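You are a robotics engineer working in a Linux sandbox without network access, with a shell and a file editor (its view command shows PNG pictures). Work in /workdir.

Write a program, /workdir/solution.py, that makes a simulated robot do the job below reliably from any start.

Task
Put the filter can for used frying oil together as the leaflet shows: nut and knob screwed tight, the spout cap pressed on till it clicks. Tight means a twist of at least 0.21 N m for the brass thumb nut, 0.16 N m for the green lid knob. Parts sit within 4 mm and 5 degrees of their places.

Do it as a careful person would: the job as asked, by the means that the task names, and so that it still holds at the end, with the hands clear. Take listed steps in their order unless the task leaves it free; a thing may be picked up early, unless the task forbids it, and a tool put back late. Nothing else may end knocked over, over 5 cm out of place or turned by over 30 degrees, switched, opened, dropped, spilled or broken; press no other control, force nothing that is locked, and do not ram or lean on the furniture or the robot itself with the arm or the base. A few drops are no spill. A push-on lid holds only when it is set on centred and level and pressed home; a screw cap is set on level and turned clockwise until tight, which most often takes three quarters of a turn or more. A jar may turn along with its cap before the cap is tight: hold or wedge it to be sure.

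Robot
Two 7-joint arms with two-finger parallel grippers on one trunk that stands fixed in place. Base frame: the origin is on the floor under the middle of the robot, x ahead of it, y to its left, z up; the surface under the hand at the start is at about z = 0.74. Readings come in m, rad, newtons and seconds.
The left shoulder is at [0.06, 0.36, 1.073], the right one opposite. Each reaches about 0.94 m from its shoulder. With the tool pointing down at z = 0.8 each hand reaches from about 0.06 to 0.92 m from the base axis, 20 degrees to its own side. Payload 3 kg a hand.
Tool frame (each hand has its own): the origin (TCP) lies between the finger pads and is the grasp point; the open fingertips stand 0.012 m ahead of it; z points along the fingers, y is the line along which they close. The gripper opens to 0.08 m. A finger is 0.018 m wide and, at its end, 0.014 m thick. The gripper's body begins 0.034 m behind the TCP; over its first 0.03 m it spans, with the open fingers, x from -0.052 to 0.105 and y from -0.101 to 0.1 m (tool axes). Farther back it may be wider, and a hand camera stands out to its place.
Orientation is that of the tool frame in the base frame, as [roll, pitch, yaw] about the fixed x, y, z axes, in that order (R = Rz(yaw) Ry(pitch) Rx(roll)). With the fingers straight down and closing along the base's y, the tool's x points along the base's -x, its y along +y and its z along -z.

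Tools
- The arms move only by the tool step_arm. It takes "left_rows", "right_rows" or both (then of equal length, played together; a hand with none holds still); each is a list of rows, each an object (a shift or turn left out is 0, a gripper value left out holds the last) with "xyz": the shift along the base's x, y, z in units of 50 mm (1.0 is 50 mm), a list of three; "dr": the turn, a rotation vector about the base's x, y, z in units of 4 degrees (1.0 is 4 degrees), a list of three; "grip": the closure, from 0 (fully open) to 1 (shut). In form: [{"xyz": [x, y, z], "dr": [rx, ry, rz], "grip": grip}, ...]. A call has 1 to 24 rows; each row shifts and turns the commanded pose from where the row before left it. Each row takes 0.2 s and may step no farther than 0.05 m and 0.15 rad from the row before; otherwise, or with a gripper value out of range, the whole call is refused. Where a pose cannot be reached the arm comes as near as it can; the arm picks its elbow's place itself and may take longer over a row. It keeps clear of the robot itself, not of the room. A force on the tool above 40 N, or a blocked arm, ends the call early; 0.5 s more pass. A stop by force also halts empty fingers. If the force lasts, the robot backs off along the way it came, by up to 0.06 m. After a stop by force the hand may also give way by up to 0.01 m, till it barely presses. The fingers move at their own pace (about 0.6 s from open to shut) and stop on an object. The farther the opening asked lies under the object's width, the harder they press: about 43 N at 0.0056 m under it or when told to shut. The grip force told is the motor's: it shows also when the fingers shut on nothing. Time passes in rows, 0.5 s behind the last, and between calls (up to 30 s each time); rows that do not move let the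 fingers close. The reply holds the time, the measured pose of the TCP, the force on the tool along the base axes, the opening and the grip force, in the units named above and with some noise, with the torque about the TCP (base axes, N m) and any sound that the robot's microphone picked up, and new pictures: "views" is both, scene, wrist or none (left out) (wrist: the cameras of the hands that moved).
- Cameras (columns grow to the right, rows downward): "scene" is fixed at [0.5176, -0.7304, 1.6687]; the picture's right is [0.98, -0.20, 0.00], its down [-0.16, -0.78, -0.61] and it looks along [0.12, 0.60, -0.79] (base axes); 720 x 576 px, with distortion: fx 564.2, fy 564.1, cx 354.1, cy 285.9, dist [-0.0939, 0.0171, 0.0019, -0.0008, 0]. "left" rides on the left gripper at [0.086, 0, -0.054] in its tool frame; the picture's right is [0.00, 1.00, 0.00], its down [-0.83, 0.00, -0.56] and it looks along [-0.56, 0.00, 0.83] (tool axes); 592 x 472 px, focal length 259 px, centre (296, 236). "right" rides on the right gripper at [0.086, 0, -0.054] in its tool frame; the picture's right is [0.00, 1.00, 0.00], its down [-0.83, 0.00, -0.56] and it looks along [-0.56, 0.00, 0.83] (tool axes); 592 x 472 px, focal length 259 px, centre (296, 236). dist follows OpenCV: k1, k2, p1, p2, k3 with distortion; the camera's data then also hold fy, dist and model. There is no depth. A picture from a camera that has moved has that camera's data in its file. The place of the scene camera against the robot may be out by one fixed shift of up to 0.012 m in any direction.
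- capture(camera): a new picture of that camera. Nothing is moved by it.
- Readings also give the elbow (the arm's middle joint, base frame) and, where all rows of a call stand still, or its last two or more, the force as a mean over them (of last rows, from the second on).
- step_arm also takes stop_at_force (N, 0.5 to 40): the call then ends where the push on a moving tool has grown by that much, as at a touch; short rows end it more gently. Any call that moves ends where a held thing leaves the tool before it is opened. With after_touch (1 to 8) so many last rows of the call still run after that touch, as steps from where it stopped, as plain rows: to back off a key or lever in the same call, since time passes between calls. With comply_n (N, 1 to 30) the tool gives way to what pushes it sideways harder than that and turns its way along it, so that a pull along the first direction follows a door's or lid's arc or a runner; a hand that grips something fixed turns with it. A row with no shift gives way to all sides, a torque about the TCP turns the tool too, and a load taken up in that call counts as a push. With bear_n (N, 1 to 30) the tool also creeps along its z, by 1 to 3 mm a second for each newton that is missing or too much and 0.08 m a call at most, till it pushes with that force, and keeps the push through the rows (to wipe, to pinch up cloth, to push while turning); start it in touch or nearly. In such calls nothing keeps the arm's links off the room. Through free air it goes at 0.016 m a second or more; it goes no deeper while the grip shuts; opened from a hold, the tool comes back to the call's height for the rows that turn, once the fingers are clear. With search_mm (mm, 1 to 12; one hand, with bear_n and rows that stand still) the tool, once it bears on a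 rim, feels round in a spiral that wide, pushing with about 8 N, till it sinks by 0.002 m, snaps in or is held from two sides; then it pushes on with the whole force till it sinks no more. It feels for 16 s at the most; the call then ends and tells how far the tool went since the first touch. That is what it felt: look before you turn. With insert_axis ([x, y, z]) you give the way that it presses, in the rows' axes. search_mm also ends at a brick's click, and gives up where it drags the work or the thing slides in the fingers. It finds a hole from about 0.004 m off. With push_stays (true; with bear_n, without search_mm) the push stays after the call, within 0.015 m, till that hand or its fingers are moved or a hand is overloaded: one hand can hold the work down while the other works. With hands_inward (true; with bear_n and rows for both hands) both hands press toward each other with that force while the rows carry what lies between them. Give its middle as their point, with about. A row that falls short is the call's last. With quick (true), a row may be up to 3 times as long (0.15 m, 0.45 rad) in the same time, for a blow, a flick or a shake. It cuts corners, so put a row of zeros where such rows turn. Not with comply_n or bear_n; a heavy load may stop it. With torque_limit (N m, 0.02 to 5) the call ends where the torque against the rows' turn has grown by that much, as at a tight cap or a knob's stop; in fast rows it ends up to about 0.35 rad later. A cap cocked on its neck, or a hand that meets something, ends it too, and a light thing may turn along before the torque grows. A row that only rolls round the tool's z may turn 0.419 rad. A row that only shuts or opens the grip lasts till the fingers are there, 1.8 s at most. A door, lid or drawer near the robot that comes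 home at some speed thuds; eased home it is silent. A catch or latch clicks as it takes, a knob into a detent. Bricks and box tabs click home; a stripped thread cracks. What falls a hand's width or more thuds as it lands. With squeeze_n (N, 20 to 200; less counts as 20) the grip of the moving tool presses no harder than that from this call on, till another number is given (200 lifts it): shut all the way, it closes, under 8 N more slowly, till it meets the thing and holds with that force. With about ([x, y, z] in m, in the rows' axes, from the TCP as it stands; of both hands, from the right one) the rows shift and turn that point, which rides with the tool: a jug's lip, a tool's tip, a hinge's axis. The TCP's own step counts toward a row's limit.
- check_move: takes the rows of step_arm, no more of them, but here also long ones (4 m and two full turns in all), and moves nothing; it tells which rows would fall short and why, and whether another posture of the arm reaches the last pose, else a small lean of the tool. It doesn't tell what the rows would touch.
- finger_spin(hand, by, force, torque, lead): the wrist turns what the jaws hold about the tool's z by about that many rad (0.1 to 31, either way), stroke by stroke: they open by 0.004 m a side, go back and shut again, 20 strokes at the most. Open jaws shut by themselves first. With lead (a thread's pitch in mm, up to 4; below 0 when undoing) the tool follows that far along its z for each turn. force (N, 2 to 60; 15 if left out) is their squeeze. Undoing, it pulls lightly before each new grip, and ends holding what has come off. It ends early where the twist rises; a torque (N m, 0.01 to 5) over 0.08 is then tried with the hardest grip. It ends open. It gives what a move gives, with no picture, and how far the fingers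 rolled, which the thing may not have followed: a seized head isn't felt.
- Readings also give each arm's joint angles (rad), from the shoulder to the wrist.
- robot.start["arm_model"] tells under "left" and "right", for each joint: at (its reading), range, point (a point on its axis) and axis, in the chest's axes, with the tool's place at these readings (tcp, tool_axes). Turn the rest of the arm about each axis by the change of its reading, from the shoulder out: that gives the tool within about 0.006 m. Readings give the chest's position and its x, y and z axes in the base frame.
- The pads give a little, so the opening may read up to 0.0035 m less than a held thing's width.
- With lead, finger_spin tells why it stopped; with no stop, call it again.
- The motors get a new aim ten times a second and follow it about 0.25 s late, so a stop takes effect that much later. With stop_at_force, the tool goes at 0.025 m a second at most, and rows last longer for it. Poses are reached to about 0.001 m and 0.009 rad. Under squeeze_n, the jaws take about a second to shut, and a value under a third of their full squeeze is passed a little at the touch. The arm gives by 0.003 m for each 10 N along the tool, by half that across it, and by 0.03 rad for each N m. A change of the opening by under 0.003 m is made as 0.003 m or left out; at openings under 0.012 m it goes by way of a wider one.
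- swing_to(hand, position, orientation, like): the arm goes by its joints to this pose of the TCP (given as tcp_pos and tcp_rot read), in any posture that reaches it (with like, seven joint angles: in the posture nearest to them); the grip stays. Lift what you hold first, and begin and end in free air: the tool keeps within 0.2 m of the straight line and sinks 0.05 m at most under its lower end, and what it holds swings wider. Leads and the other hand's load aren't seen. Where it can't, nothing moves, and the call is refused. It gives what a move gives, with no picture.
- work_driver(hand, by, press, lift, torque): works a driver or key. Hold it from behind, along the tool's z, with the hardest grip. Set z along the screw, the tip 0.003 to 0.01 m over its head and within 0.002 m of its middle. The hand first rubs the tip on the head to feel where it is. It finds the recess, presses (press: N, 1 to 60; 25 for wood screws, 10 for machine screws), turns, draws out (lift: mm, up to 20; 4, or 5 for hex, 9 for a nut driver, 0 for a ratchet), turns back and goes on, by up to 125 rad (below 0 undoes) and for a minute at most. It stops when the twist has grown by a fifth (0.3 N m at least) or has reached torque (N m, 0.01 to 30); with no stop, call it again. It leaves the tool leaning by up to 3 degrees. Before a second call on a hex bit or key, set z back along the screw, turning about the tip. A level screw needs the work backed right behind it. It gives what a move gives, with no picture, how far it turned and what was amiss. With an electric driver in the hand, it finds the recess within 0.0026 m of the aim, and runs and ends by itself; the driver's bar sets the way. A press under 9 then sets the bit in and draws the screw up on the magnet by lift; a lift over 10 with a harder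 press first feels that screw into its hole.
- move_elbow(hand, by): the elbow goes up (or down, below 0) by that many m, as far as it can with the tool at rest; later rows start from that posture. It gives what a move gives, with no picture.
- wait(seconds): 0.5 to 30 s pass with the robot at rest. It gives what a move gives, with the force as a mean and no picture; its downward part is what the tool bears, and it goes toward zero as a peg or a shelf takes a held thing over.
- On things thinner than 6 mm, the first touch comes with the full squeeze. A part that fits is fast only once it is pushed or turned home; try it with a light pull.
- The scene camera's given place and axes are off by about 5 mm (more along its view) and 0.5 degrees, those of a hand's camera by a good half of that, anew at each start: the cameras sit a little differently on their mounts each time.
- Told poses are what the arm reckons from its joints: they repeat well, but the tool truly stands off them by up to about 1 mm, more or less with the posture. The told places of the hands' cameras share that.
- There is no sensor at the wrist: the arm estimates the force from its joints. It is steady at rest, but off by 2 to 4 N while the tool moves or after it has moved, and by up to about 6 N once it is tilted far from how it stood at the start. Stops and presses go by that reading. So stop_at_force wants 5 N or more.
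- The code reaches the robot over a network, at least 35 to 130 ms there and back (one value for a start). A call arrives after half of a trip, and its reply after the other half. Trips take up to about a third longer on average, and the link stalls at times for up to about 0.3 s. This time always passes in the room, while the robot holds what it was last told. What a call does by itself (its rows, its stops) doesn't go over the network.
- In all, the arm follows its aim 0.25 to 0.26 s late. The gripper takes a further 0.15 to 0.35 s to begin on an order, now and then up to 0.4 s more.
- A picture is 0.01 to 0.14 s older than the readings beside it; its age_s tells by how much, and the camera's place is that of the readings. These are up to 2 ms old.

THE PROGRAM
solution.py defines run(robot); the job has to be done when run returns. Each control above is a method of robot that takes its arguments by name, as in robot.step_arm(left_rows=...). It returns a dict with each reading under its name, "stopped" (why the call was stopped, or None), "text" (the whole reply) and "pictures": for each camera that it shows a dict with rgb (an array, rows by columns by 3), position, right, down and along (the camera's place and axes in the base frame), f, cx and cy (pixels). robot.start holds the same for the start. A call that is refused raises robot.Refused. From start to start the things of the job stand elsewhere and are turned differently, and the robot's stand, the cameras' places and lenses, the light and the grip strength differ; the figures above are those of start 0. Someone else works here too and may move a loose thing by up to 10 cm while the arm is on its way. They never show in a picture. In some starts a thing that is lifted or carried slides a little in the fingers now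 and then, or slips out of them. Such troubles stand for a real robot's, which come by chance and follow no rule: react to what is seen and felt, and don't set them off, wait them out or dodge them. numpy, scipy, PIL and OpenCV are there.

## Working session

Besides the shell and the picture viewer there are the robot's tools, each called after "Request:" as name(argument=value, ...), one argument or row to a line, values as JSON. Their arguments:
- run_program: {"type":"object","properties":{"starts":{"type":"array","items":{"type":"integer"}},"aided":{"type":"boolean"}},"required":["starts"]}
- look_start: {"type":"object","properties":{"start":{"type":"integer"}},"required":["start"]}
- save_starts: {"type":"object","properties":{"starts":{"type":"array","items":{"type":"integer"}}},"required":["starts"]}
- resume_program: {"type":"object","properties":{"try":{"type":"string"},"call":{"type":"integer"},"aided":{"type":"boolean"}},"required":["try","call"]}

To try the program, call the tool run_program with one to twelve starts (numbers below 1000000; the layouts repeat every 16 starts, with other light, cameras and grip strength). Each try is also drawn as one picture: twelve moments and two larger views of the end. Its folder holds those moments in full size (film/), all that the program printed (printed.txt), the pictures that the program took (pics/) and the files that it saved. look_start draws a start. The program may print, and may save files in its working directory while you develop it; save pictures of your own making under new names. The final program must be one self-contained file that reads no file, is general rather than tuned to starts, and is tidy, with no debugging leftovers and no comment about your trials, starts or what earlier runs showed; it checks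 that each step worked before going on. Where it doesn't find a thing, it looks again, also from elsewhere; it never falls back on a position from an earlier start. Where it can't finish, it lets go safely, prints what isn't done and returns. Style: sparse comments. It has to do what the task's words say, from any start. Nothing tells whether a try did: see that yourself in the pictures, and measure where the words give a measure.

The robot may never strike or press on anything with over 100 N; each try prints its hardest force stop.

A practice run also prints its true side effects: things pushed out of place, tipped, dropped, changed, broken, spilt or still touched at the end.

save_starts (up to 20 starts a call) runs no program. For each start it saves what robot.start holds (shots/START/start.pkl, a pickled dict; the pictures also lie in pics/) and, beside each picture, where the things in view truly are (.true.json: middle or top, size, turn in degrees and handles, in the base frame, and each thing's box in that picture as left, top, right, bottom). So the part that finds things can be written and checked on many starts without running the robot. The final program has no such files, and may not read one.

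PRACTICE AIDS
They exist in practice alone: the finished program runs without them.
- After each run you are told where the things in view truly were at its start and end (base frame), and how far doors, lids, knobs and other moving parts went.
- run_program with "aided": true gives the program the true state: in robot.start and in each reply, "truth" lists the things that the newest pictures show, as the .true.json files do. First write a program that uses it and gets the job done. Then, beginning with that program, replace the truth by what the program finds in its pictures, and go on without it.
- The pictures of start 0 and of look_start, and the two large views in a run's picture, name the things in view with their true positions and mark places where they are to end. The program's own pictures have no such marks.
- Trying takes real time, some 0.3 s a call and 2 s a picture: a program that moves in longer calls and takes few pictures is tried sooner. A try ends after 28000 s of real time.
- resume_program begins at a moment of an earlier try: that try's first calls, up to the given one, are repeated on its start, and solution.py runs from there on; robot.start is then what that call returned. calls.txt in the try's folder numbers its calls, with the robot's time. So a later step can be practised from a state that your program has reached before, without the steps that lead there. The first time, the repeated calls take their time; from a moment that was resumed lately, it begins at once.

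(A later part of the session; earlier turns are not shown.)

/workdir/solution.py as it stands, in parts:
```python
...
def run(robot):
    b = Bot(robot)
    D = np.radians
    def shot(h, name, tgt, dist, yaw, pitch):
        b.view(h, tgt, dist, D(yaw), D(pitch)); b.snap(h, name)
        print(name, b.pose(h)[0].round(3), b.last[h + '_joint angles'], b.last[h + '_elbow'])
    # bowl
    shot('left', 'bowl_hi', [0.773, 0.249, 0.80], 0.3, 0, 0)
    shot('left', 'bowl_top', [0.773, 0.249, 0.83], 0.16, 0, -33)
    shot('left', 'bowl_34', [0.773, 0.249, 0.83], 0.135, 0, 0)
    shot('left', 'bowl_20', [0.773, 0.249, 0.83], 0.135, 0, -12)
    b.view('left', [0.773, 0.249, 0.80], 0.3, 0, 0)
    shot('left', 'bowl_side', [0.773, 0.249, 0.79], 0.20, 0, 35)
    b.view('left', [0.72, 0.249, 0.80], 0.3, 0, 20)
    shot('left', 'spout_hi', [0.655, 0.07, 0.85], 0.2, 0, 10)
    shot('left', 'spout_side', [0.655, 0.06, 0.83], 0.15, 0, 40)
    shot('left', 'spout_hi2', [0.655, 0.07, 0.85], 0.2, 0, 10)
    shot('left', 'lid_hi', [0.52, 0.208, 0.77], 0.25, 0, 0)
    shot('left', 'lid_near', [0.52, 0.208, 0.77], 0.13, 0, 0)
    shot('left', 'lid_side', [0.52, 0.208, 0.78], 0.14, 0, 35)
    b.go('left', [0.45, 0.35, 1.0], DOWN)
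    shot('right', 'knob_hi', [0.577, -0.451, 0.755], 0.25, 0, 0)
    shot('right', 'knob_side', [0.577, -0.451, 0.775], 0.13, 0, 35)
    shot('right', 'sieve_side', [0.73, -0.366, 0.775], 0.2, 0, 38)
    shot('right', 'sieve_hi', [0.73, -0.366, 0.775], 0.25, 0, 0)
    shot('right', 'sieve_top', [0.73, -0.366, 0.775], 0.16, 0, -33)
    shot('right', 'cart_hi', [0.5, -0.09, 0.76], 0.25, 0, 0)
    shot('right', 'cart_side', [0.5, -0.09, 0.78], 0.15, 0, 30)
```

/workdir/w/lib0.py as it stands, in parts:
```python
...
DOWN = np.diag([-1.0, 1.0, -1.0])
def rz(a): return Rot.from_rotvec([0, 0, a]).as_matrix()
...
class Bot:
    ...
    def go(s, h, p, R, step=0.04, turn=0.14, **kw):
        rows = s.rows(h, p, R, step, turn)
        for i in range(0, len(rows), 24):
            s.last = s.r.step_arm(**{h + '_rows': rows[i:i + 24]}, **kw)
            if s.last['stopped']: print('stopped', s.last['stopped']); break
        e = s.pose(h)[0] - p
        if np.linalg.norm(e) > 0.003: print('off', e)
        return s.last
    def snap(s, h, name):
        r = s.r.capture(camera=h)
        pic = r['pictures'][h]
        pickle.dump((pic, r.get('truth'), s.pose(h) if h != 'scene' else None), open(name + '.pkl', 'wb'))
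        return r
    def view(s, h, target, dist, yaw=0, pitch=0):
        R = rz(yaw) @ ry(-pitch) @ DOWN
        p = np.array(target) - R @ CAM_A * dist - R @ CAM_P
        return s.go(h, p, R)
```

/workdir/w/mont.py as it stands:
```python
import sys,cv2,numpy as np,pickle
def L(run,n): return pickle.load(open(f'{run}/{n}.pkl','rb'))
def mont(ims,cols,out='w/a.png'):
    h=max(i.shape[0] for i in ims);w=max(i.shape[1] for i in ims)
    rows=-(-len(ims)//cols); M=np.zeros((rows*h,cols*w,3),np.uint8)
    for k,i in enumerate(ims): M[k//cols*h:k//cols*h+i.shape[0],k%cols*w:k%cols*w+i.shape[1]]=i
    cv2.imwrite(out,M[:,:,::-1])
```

View /workdir/w/a.png

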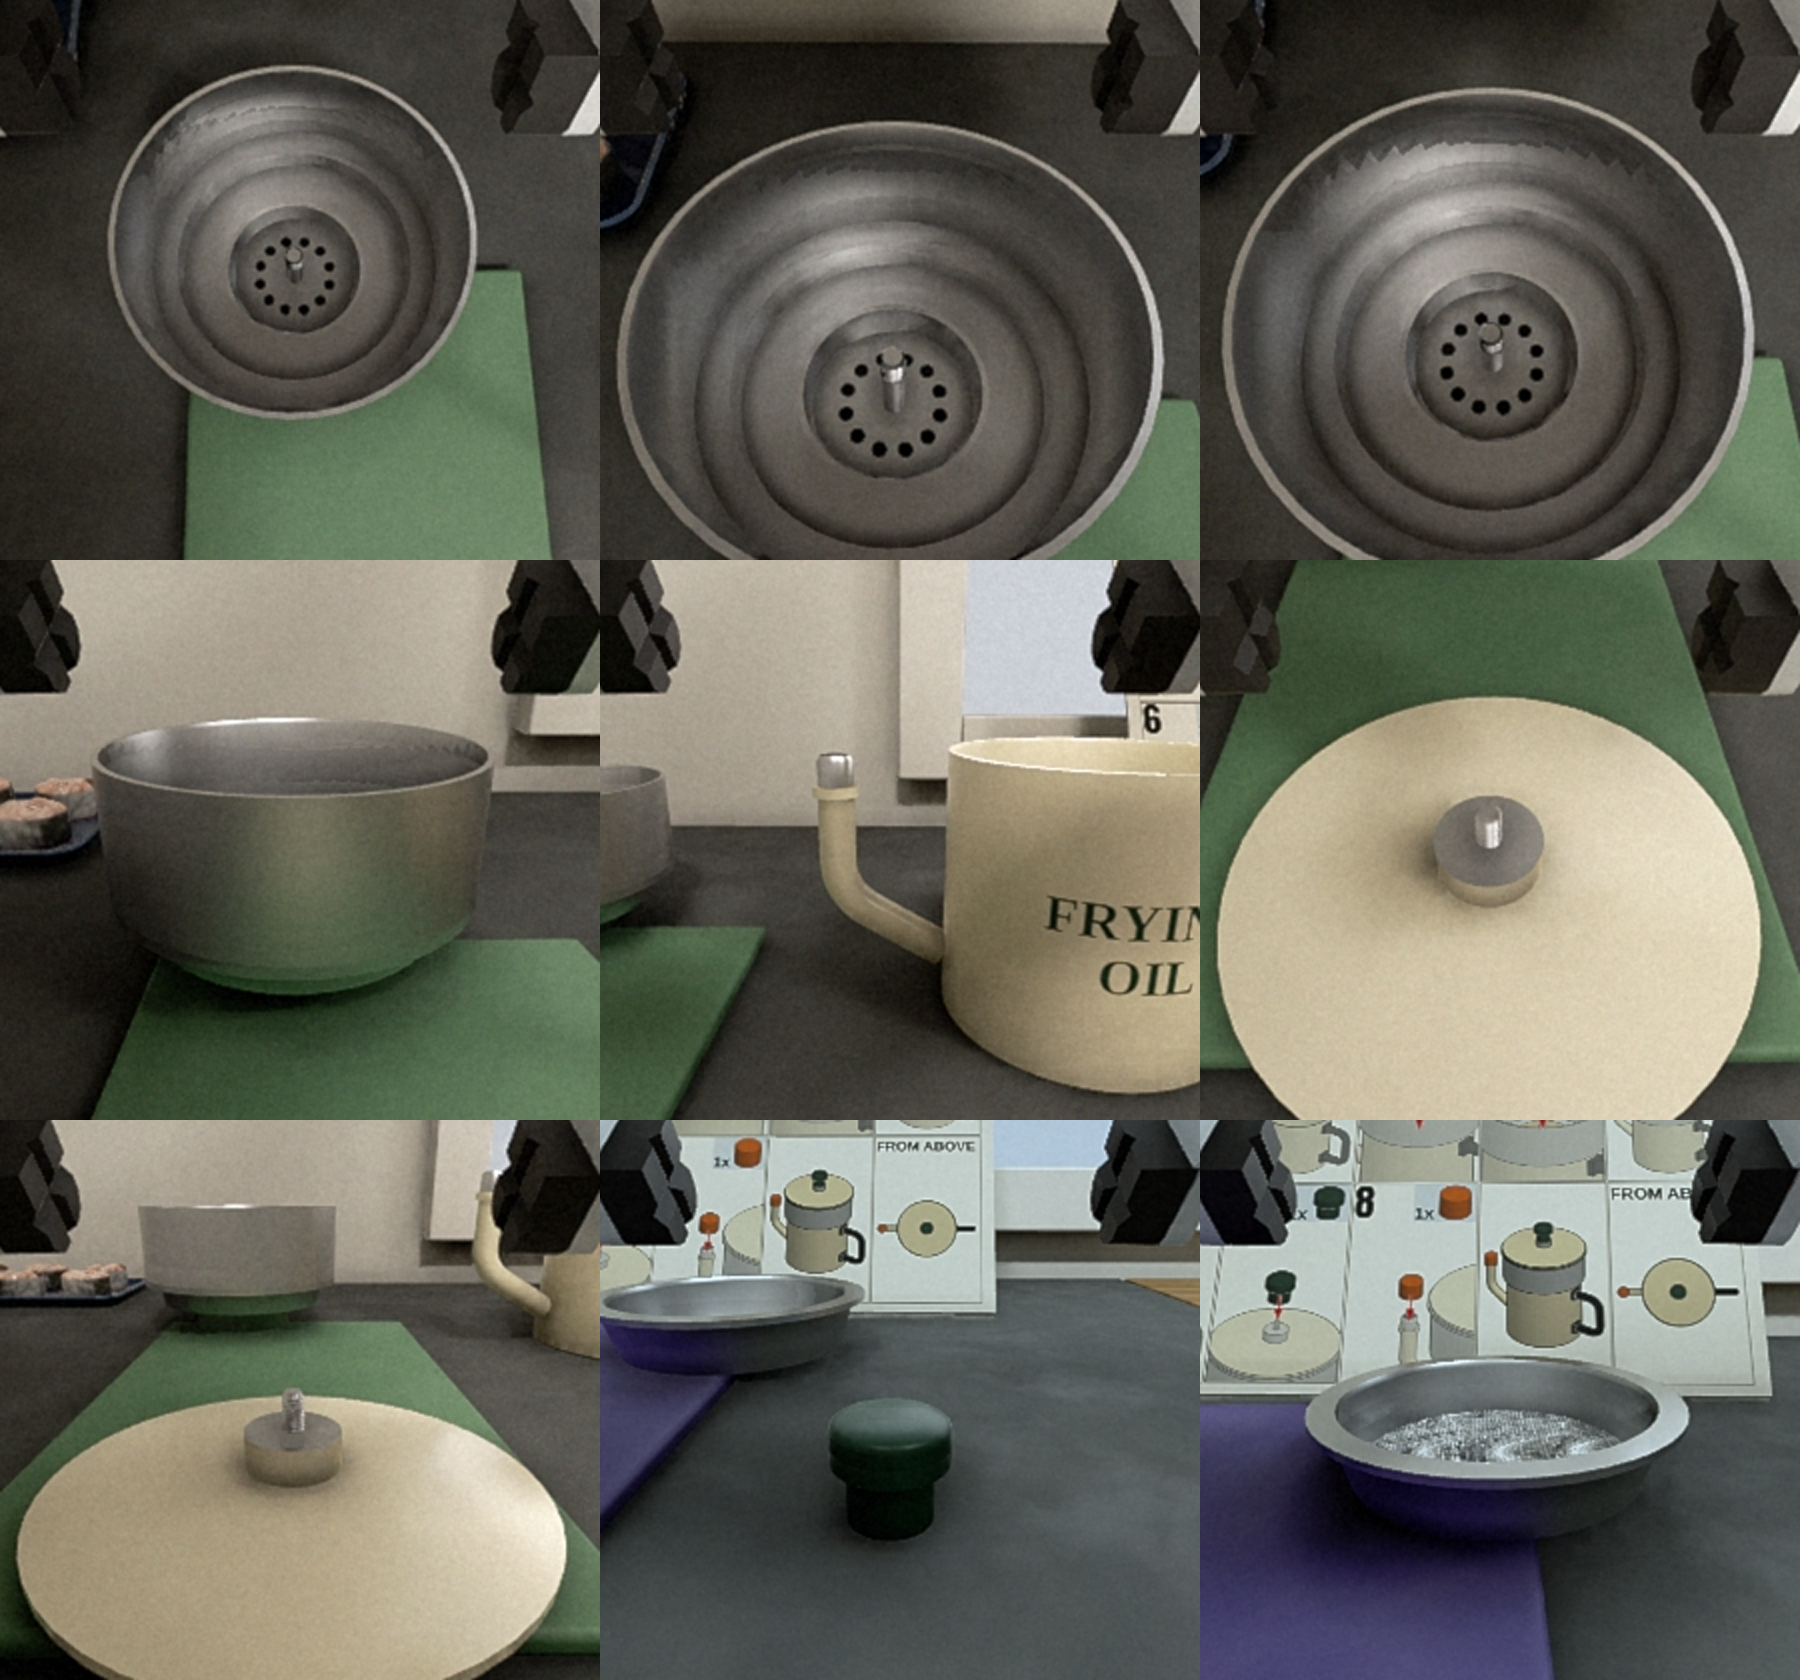

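```bash
cd /workdir; cat > w/geo.py <<'EOF'
import numpy as np, cv2, pickle
from scipy.spatial.transform import Rotation as Rot
from scipy.optimize import least_squares
from scipy.ndimage import map_coordinates
class V:
    def __init__(s, pic, pose=None):
        s.rgb=pic['rgb']; s.p0=np.array(pic['position']); R=np.array([pic['right'],pic['down'],pic['along']]).T
        u,_,vt=np.linalg.svd(R); s.R0=u@vt
        s.f=pic['f']; s.c=np.array([pic['cx'],pic['cy']]); s.pose=pose; s.cal(np.zeros(6))
        s.im=cv2.GaussianBlur(np.sqrt(s.rgb.astype(np.float32)+8),(0,0),0.7)
    def cal(s,x):
        s.p=s.p0+s.R0@x[:3]; s.R=s.R0@Rot.from_rotvec(x[3:6]).as_matrix(); return s
    def px(s,P):
        q=(np.asarray(P)-s.p)@s.R
        return q[...,:2]/q[...,2:]*s.f+s.c-0.5
    def ray(s,uv):
        uv=(np.asarray(uv,float)+0.5-s.c)/s.f
        return np.concatenate([uv,np.ones_like(uv[...,:1])],-1)@s.R.T
    def at_z(s,uv,z):
        d=s.ray(uv); return s.p+d*((z-s.p[2])/d[...,2:])
    def samp(s,uv):
        return np.stack([map_coordinates(s.im[...,k],[uv[...,1],uv[...,0]],order=1,mode='nearest') for k in range(3)],-1)
def load(run,n):
    pic,tr,pose=pickle.load(open(f'{run}/{n}.pkl','rb')); return V(pic,pose)
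def circ(c,r,n=90):
    a=np.arange(n)*2*np.pi/n
    return np.array(c)+r*np.c_[np.cos(a),np.sin(a),0*a]
def edges(v,P,w,pol=0):
    uv=v.px(P); t=np.roll(uv,-1,0)-np.roll(uv,1,0); t/=np.linalg.norm(t,axis=1)[:,None]
    n=np.c_[t[:,1],-t[:,0]]; n*=np.sign(((uv-uv.mean(0))*n).sum())
    s=np.arange(-w,w+.01,.25); S=v.samp(uv[:,None]+n[:,None]*s[:,None])
    g=S[:,4:]-S[:,:-4]; g=np.linalg.norm(g,axis=2) if pol==0 else -pol*g.sum(2)
    k=g.argmax(1); ok=(k>0)&(k<g.shape[1]-1)&(uv[:,0]>3)&(uv[:,0]<588)&(uv[:,1]>3)&(uv[:,1]<455)
    k=np.clip(k,1,g.shape[1]-2); i=np.arange(len(k)); a,b,c=g[i,k-1],g[i,k],g[i,k+1]
    off=s[2:-2][k]+.25*np.clip(.5*(a-c)/(a-2*b+c-1e-9),-1,1)
    return uv+n*off[:,None],n,ok&(b>.15)
def overlay(v,c,prof,ctr=None,half=100,z=4,axis=None):
    ctr=v.px(np.array(c)+[0,0,np.mean([p[1] for p in prof])]) if ctr is None else ctr
    M=np.array([[z,0,-(ctr[0]-half)*z],[0,z,-(ctr[1]-half)*z]])
    im=cv2.warpAffine(v.rgb,M,(2*half*z,2*half*z),flags=cv2.INTER_CUBIC)
    im=(255*(im/255.)**.7).astype(np.uint8)
    for r,h in prof:
        for q in v.px(circ(np.array(c)+[0,0,h],r,int(max(16,min(72,r*2000)))))@M[:,:2].T+M[:,2]:
            cv2.circle(im,(int(q[0]*8),int(q[1]*8)),10,(255,0,0),-1,cv2.LINE_AA,3)
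    return np.ascontiguousarray(im[::-1,::-1])
EOF
cat > w/cal1.py <<'EOF'
import sys; sys.path.insert(0,'w')
from geo import *; from mont import mont
r='runs/003_start4'; r2='runs/002_start4'
obs=[(load(r,n),0) for n in ['bowl_hi','bowl_top','bowl_34','bowl_20','bowl_side']]+[(load(r2,'bowl'),0)]+[(load(r,n),1) for n in ['lid_hi','lid_near','lid_side']]+[(load(r2,'lid'),1)]
x=np.r_[np.zeros(6),0.773,0.249,0.828,0.0665,0.52,0.208,0.762,0.068]
for w in [8,8,5,3,2,2]:
    E=[edges(v.cal(x),circ(x[6+4*k:9+4*k],x[9+4*k]),w,1) for v,k in obs]
    def f(x): return np.concatenate([((v.cal(x).px(circ(x[6+4*k:9+4*k],x[9+4*k]))-e)*n).sum(1)[ok] for (v,k),(e,n,ok) in zip(obs,E)]+[x[:3]/.003,x[3:6]/.005])
    s=least_squares(f,x,loss='cauchy',f_scale=w/6,x_scale=1e-3); x=s.x
    print((x*1000).round(2),np.median(abs(s.fun)))
np.save('w/cal4L.npy',x)
EOF
python3 w/cal1.py
```

```text
[ 3.0000e-02  3.9400e+00 -2.5300e+00 -6.0900e+00 -5.2600e+00  1.5000e-01
  7.7584e+02  2.4938e+02  8.3163e+02  6.8790e+01  5.2172e+02  2.0832e+02
  7.6175e+02  7.0180e+01] 0.3579674890782365
[-9.2000e-01  2.9900e+00  2.9900e+00  2.3900e+00 -7.2000e-01  1.4600e+00
  7.7298e+02  2.4954e+02  8.2947e+02  6.7410e+01  5.1953e+02  2.0840e+02
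  7.5974e+02  6.8510e+01] 0.2260460959558918
[-8.9000e-01  2.6800e+00  3.3200e+00  2.5000e+00 -3.6000e-01  1.4600e+00
  7.7266e+02  2.4964e+02  8.2921e+02  6.7350e+01  5.1920e+02  2.0850e+02
  7.5972e+02  6.8270e+01] 0.2378958845203226
[-8.3000e-01  2.8100e+00  3.3100e+00  2.5500e+00 -6.1000e-01  1.3400e+00
  7.7276e+02  2.4963e+02  8.2927e+02  6.7330e+01  5.1929e+02  2.0851e+02
  7.5982e+02  6.8260e+01] 0.221994431908655
[-6.4000e-01  2.8700e+00  3.3500e+00  2.6500e+00 -7.4000e-01  1.2300e+00
  7.7280e+02  2.4979e+02  8.2929e+02  6.7310e+01  5.1934e+02  2.0866e+02
  7.5985e+02  6.8240e+01] 0.21876820951613957
[-6.3000e-01  2.8800e+00  3.3500e+00  2.6300e+00 -7.7000e-01  1.1400e+00
  7.7281e+02  2.4979e+02  8.2930e+02  6.7310e+01  5.1935e+02  2.0866e+02
  7.5987e+02  6.8230e+01] 0.22104548989972858
```

```bash
cd /workdir; cat > w/ov1.py <<'EOF'
import sys; sys.path.insert(0,'w')
from geo import *; from mont import mont
r='runs/003_start4'; x=np.load('w/cal4L.npy')
Lv=lambda n: load(r,n).cal(x)
B=[0.7728,0.2496,0.748]; Ld=[0.5194,0.2086,0.748]
bp=[(.0665,.08),(.0665,.024),(.056,.012),(.04,0)]
bi=[(.031,.012),(.031,.002),(.003,.045),(.003,.03),(.05,.014)]
lp=[(.068,.012),(.012,.026),(.012,.017),(.003,.037)]
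mont([overlay(Lv('bowl_side'),B,bp,half=110,z=4),overlay(Lv('bowl_34'),B,bi,half=55,z=8),overlay(Lv('lid_side'),Ld,lp[1:],half=40,z=11),overlay(Lv('lid_hi'),B,bp,half=55,z=8)],2)
EOF
python3 w/ov1.py
```

```text
(no output)
```

View /workdir/w/a.png

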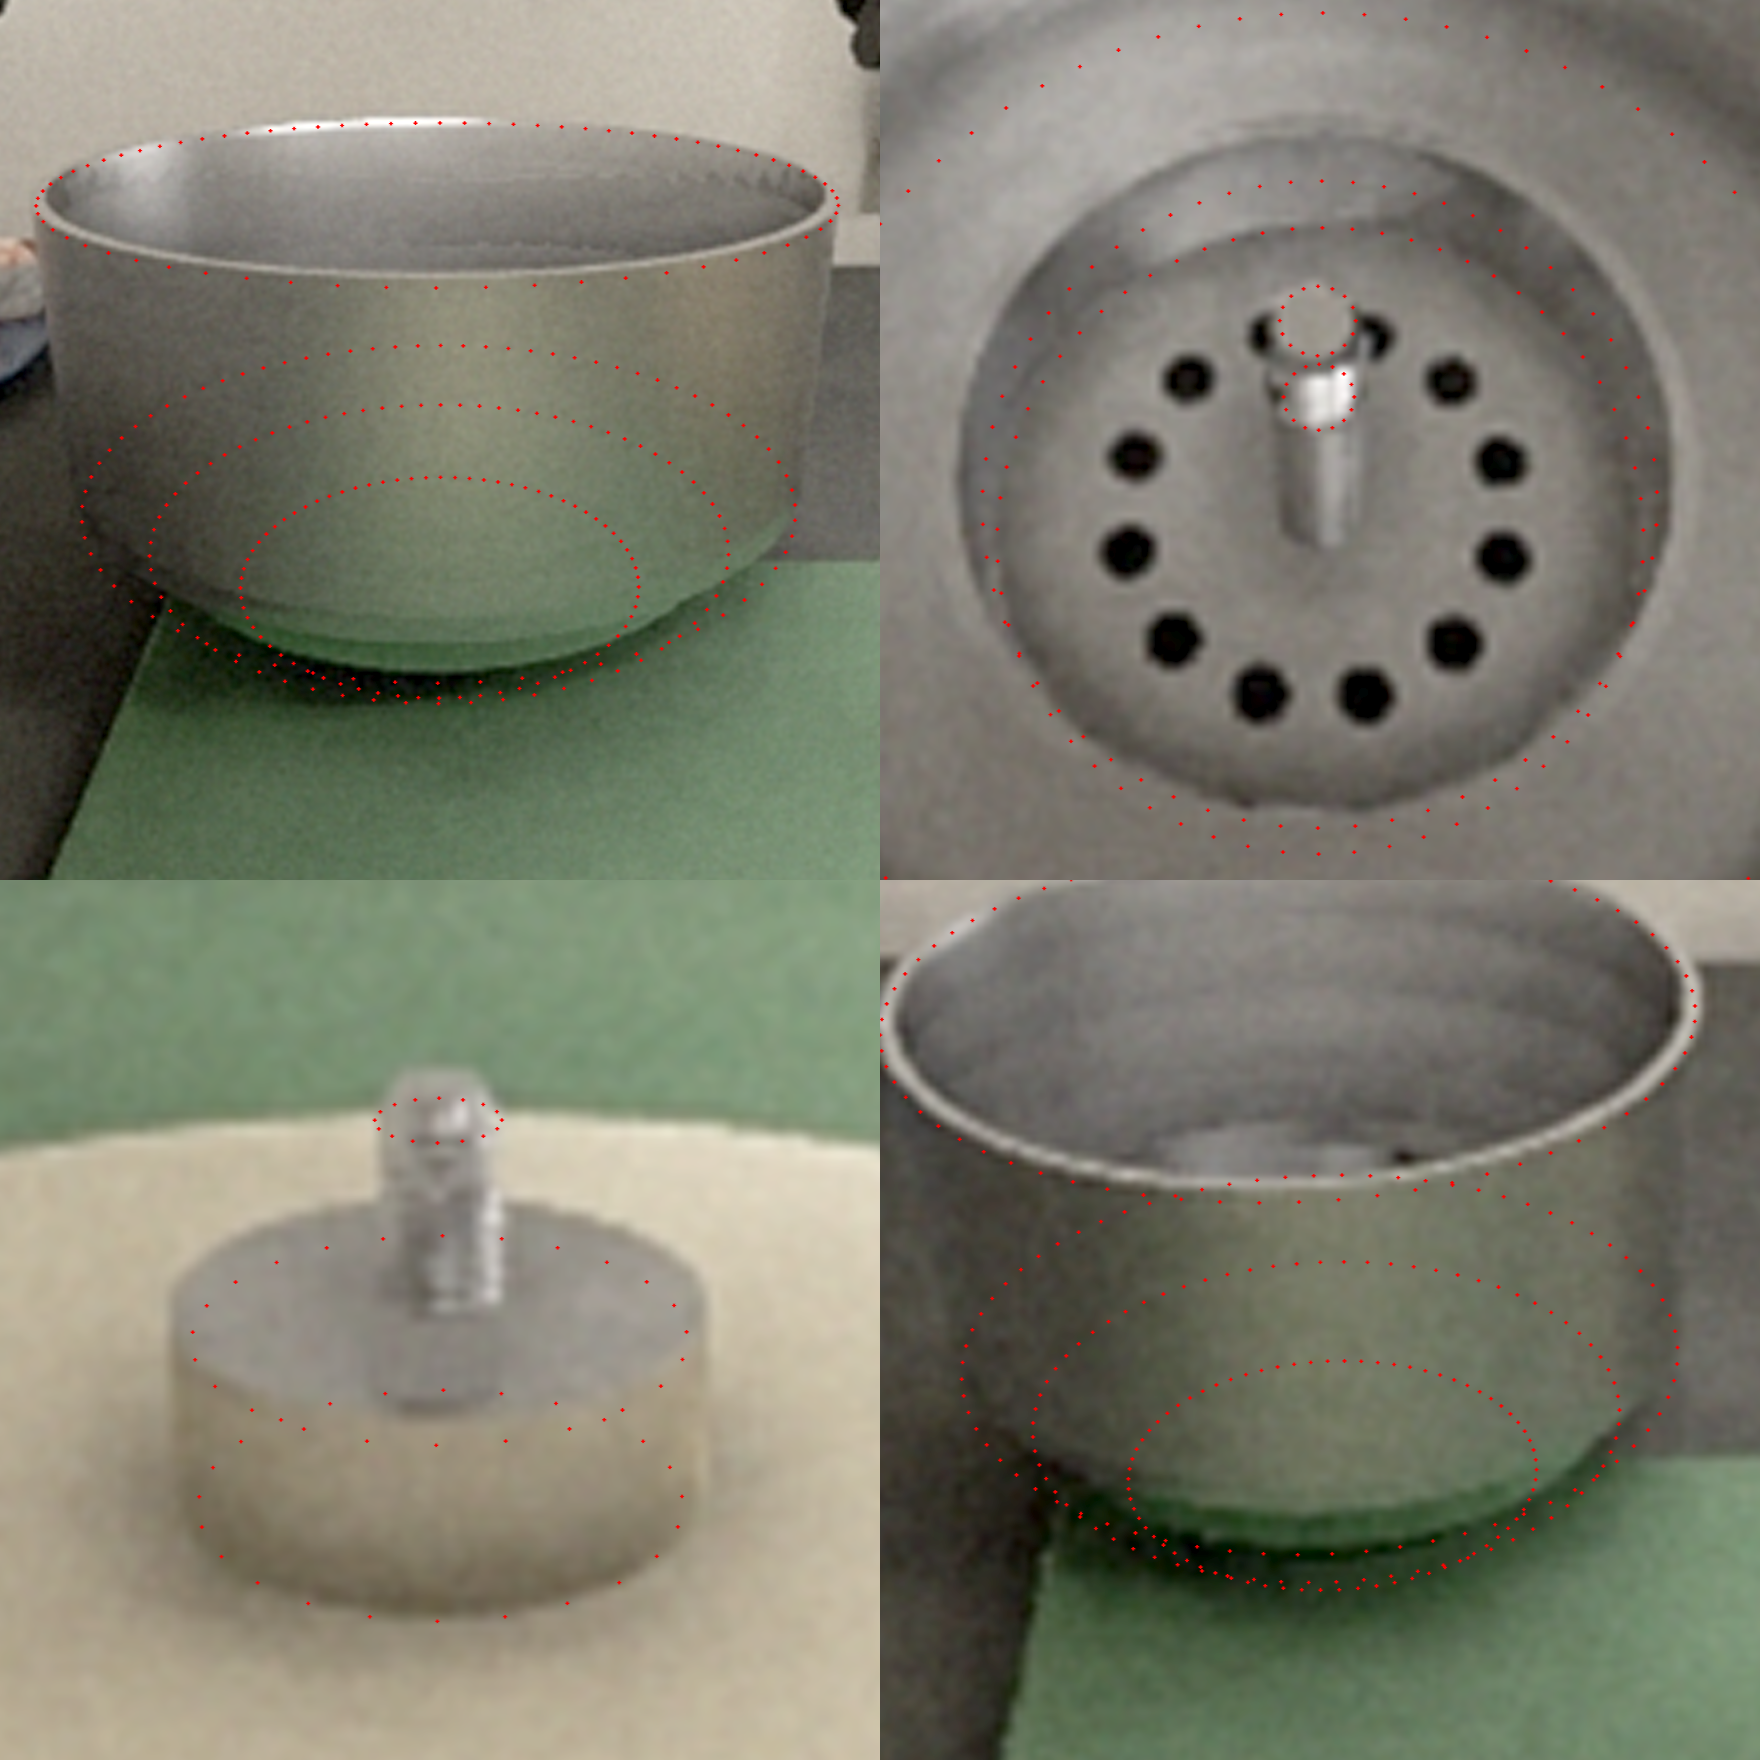

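```bash
cd /workdir; cp w/lib0.py solution.py; cat >> solution.py <<'EOF'

def run(robot):
    b = Bot(robot)
    D = np.radians
    def shot(h, name, tgt, dist, yaw, pitch):
        b.view(h, tgt, dist, D(yaw), D(pitch)); r = b.snap(h, name)
        print(name, b.pose(h)[0].round(3), b.last[h + '_joint angles'], b.last[h + '_elbow'])
    b.go('right', [0.45, -0.12, 1.0], DOWN)
    shot('left', 'handA', [0.45, -0.12, 1.03], 0.28, -90, 56)
    b.go('right', [0.45, -0.12, 1.0], rz(D(90)) @ DOWN @ np.eye(3))
    b.snap('left', 'handB')
    r = robot.step_arm(right_rows=[dict(grip=1.0)]); print(r['text'])
    b.snap('left', 'handC'); b.snap('right', 'shut')
    r = robot.step_arm(right_rows=[dict(grip=0.5)]); print(r['text'])
    b.snap('right', 'half')
    r = robot.check_move(right_rows=[dict(xyz=[8, 0, 0]), dict(xyz=[4, 0, 0])]); print(r)
    r = robot.check_move(right_rows=[dict(xyz=[1, 0, 0])]); print(r)
    r = robot.wait(seconds=0.5); print(r['text'])
EOF
```

```text
(no output)
```

Request:
run_program(
  starts=[4],
)

```text
start 4: the program ran to its end; ended at 12 s after 13 calls; force stops 0; side effects: none; picture: runs/004_start4/film.png
truly, at the start (base frame, m): cream oil can middle [0.661, -0.034, 0.795], turned -87.0 degrees; filter bowl middle [0.773, 0.249, 0.788], turned 44.0 degrees; filter cartridge middle [0.494, -0.078, 0.754], turned 89.0 degrees; mesh sieve middle [0.73, -0.366, 0.761], turned 3.0 degrees; oil can lid middle [0.52, 0.208, 0.766], turned 164.0 degrees; brass thumb nut middle [0.535, -0.333, 0.757], turned 90.0 degrees; green lid knob middle [0.577, -0.451, 0.755], turned 129.0 degrees; spout cap middle [0.564, -0.1, 0.749], turned -159.0 degrees; green drying board middle [0.626, 0.215, 0.744], turned -89.0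 degrees; purple drying board middle [0.655, -0.278, 0.744], turned -90.0 degrees; filter can leaflet middle [0.924, -0.316, 0.873], turned -92.0 degrees
truly, at the end (base frame, m): cream oil can middle [0.661, -0.034, 0.795], turned -87.0 degrees; filter bowl middle [0.773, 0.249, 0.788], turned 44.0 degrees; filter cartridge middle [0.494, -0.078, 0.754], turned 89.0 degrees; mesh sieve middle [0.73, -0.366, 0.761], turned 3.0 degrees; oil can lid middle [0.52, 0.208, 0.766], turned 164.0 degrees; brass thumb nut middle [0.535, -0.333, 0.757], turned 90.0 degrees; green lid knob middle [0.577, -0.451, 0.755], turned 129.0 degrees; spout cap middle [0.564, -0.1, 0.749], turned -159.0 degrees; purple drying board middle [0.655, -0.278, 0.744], turned -90.0 degrees; green drying board middle [0.626, 0.215, 0.744], turned -89.0 degrees
rce: [0.6, 0.3, -0.2]
right_mean force: [0.64, 0.3, -0.15]
right_ft_torque: [-0.1, 0.23, -0.06]
right_opening: 0.0
right_grip_force: 28.9
right_joint angles: [0.4, -0.175, 0.15, 2.461, 0.035, 0.855, -1.042]
right_elbow: [0.0789, -0.3391, 1.3979]
right joints allow a turn about the tool's z of: [3.142, -2.618]
chest position: [-0.0001, 0.0002, 1.0732]
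chest axes: [[1.0, 0.0, 0.0], [0.0, 1.0, 0.0], [0.0, 0.0, 1.0]]
t: 11.2
left_tcp_pos: [0.4494, 0.0671, 1.0699]
left_tcp_rot: [3.138, 0.977, 1.571]
left_contact_force: [-0.9, -1.7, 0.5]
left_mean force: [-0.91, -1.65, 0.51]
left_ft_torque: [0.12, 0.13, 0.27]
left_opening: 0.08
left_grip_force: 0.1
left_joint angles: [0.986, -0.323, -0.513, 2.552, 1.185, 0.75, -1.981]
left_elbow: [0.076, 0.4091, 1.395]
right_tcp_pos: [0.45, -0.1203, 1.0004]
right_tcp_rot: [3.138, -0.001, -1.574]
right_contact_force: [0.6, 0.3, -0.2]
right_mean force: [0.65, 0.31, -0.15]
right_ft_torque: [-0.11, 0.23, -0.07]
right_opening: 0.04
right_grip_force: 0.1
right_joint angles: [0.4, -0.175, 0.15, 2.461, 0.035, 0.855, -1.042]
right_elbow: [0.0789, -0.3391, 1.3979]
right joints allow a turn about the tool's z of: [3.142, -2.618]
chest position: [-0.0001, 0.0002, 1.0732]
chest axes: [[1.0, 0.0, 0.0], [0.0, 1.0, 0.0], [0.0, 0.0, 1.0]]
{'stopped': None, 'text': 'right hand would fall short: row 1, 2 (row 1: the arm is stretched; short by 0.032 m and 0.0 rad; no clear posture reaches the last pose from here)', 'right hand would fall short': 'row 1, 2 (row 1: the arm is stretched; short by 0.032 m and 0.0 rad; no clear posture reaches the last pose from here)', 'pictures': {}}
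{'stopped': None, 'text': 'every row is in reach', 'every row is in reach': '', 'pictures': {}}
t: 12.4
left_tcp_pos: [0.4494, 0.0671, 1.0699]
left_tcp_rot: [3.138, 0.977, 1.571]
left_contact_force: [-1.0, -1.6, 0.5]
left_mean force: [-0.89, -1.65, 0.54]
left_ft_torque: [0.11, 0.12, 0.27]
left_opening: 0.08
left_grip_force: 0.1
left_joint angles: [0.986, -0.323, -0.513, 2.552, 1.185, 0.75, -1.981]
left_elbow: [0.076, 0.4091, 1.395]
right_tcp_pos: [0.45, -0.1203, 1.0004]
right_tcp_rot: [3.138, -0.001, -1.574]
right_contact_force: [0.7, 0.4, -0.2]
right_mean force: [0.64, 0.32, -0.17]
right_ft_torque: [-0.11, 0.24, -0.07]
right_opening: 0.04
right_grip_force: 0.1
right_joint angles: [0.4, -0.175, 0.15, 2.461, 0.035, 0.855, -1.042]
right_elbow: [0.0789, -0.3391, 1.3979]
chest position: [-0.0001, 0.0002, 1.0732]
chest axes: [[1.0, 0.0, 0.0], [0.0, 1.0, 0.0], [0.0, 0.0, 1.0]]
```

```bash
cd /workdir; cat > w/ov2.py <<'EOF'
import sys; sys.path.insert(0,'w')
from geo import *; from mont import mont
r='runs/004_start4'; x=np.load('w/cal4L.npy')
ims=[]
for n in ['handA','handB']:
    v=load(r,n).cal(x)
    # rectify onto plane y=-0.12, 0.3mm/px
    X,Z=np.meshgrid(np.arange(-130,130,.3),np.arange(170,-30,-.3))
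    P=np.stack([0.45+X/1000,0*X-0.12,1.0+Z/1000],-1); uv=v.px(P).astype(np.float32)
    im=cv2.remap(v.rgb,uv[...,0],uv[...,1],cv2.INTER_CUBIC)
    for k in range(-120,130,20): cv2.line(im,(int((k+130)/.3),0),(int((k+130)/.3),700),(255,0,0) if k==0 else (0,160,255),1); cv2.putText(im,str(k),(int((k+130)/.3),12),0,.4,(255,0,0))
    for k in range(-20,170,20): cv2.line(im,(0,int((170-k)/.3)),(900,int((170-k)/.3)),(255,0,0) if k==0 else (0,160,255),1); cv2.putText(im,str(k),(0,int((170-k)/.3)),0,.4,(255,0,0))
    ims.append(im); print(v.p)
for n in ['shut','half']:
    ims.append(cv2.resize(load(r,n).rgb[250:,150:440],None,fx=3,fy=3,interpolation=cv2.INTER_CUBIC))
mont(ims,2)
EOF
python3 w/ov2.py
```

```text
[0.44948173 0.15626354 1.03259959]
[0.44907477 0.15616223 1.03259659]
```

View /workdir/w/a.png

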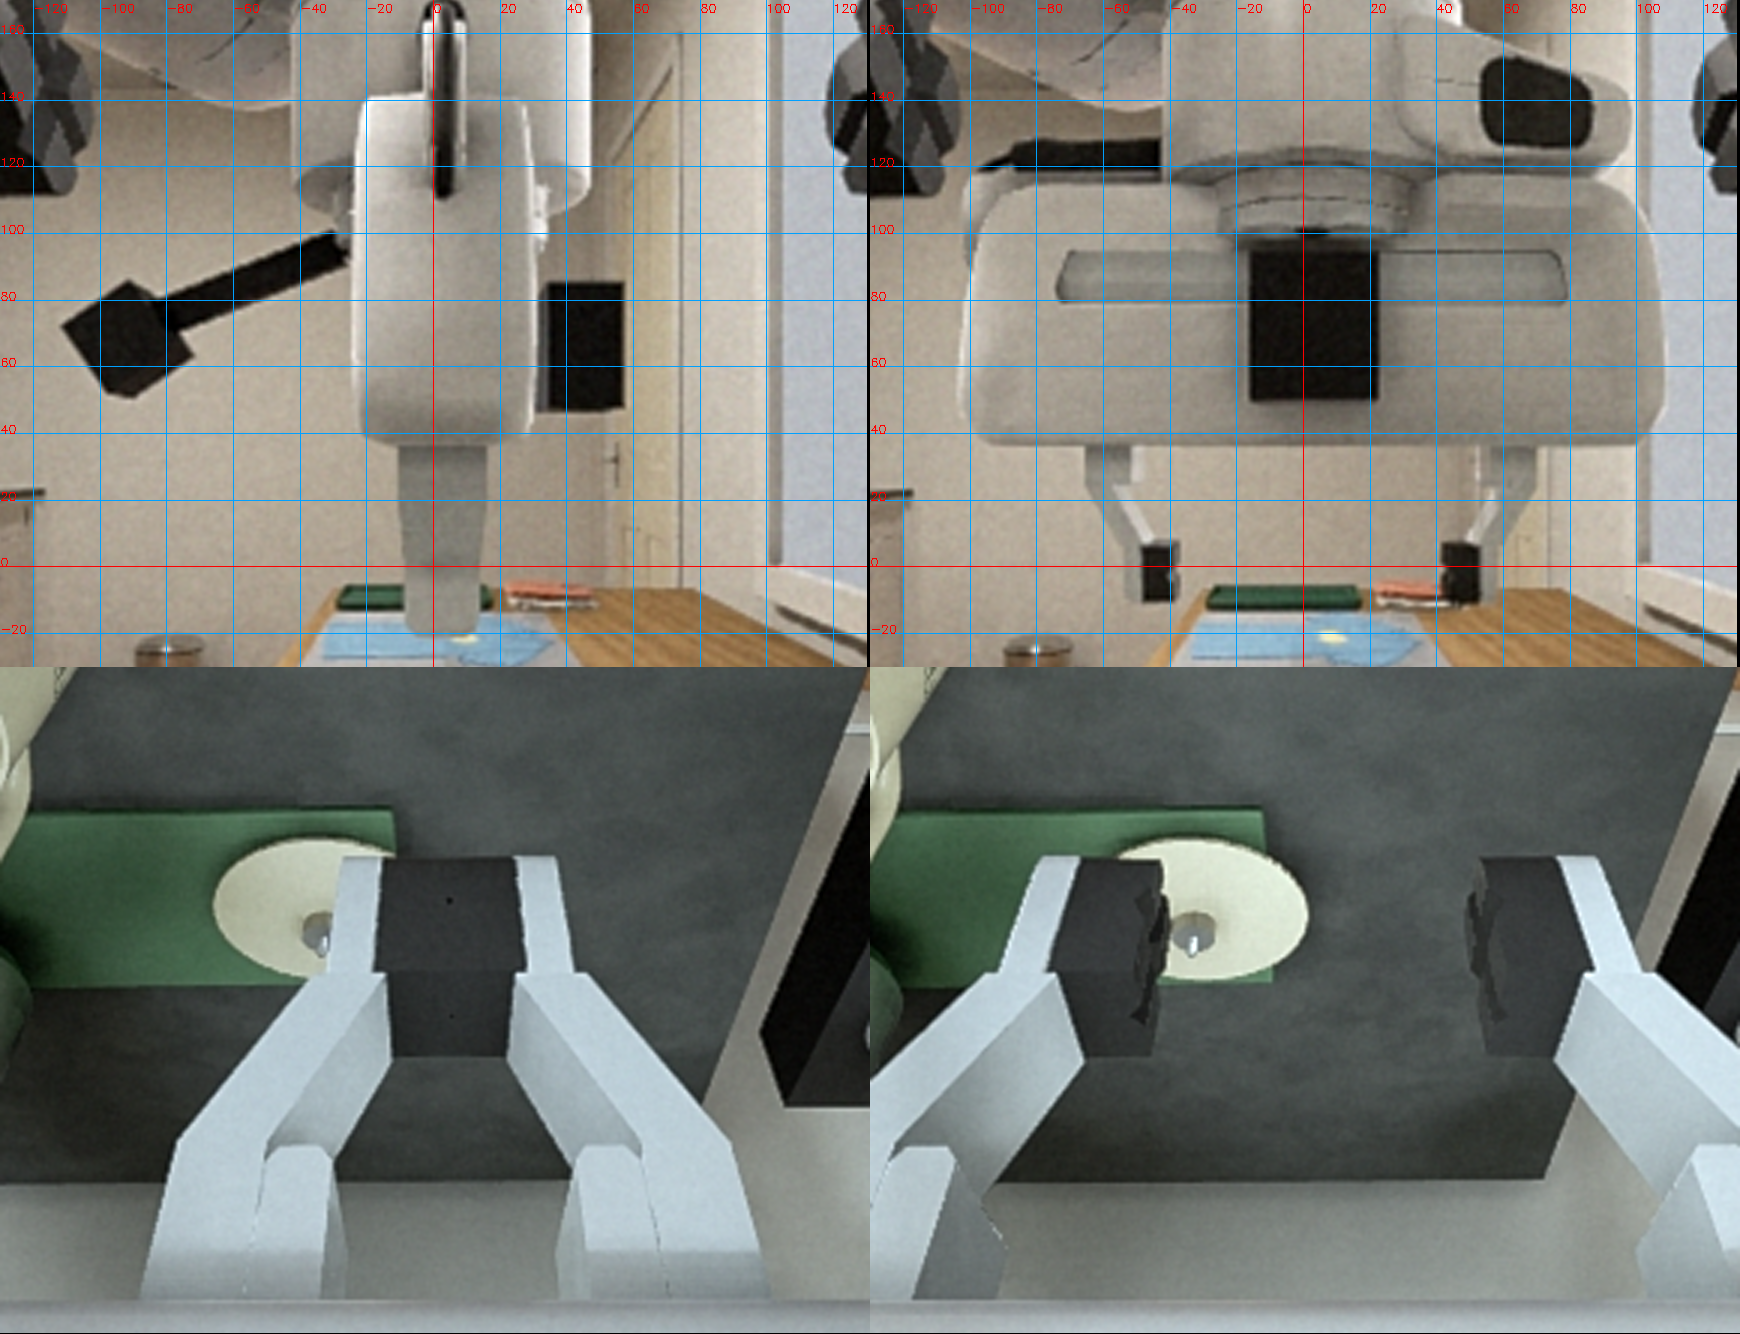

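```bash
cd /workdir; cat > w/ov3.py <<'EOF'
import sys; sys.path.insert(0,'w')
from geo import *; from mont import mont
r='runs/002_start4'; x=np.load('w/cal4L.npy')
vs=[load(r,n).cal(x) for n in ['can','spout','canside']]
c=np.array([0.661,-0.034,0.851,0.06])
for w in [8,5,3,2]:
    E=[edges(v,circ(c[:3],c[3]),w,1) for v in vs]
    f=lambda c: np.concatenate([((v.px(circ(c[:3],c[3]))-e)*n).sum(1)[ok] for v,(e,n,ok) in zip(vs,E)])
    s=least_squares(f,c,loss='cauchy',f_scale=w/6,x_scale=1e-3); c=s.x
print(c,np.median(abs(s.fun)))
yaw=np.radians(-87); d=-np.array([np.cos(yaw),np.sin(yaw),0])
S=np.r_[c[:2],0.741]+d*0.107
pr=[(.0065,.11),(.008,.098),(.007,.08)]
ims=[overlay(v,S,pr,half=25,z=10) for v in vs]
v=vs[2]
X,Z=np.meshgrid(np.arange(-130,130,.26),np.arange(125,-5,-.26))
P=np.r_[c[:2],.741]-d*X[...,None]/1000+np.array([0,0,1])*Z[...,None]/1000; uv=v.px(P).astype(np.float32)
im=cv2.remap(v.rgb,uv[...,0],uv[...,1],cv2.INTER_CUBIC)
for k in range(-120,130,20): cv2.line(im,(int((k+130)/.26),0),(int((k+130)/.26),700),(0,160,255),1); cv2.putText(im,str(k),(int((k+130)/.26),12),0,.4,(255,0,0))
for k in range(0,130,20): cv2.line(im,(0,int((125-k)/.26)),(1100,int((125-k)/.26)),(0,160,255),1); cv2.putText(im,str(k),(0,int((125-k)/.26)),0,.4,(255,0,0))
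mont([np.hstack(ims),im],1)
EOF
python3 w/ov3.py
```

```text
[ 0.66040313 -0.03195824  0.85136887  0.06061107] 0.22019932019619406
```

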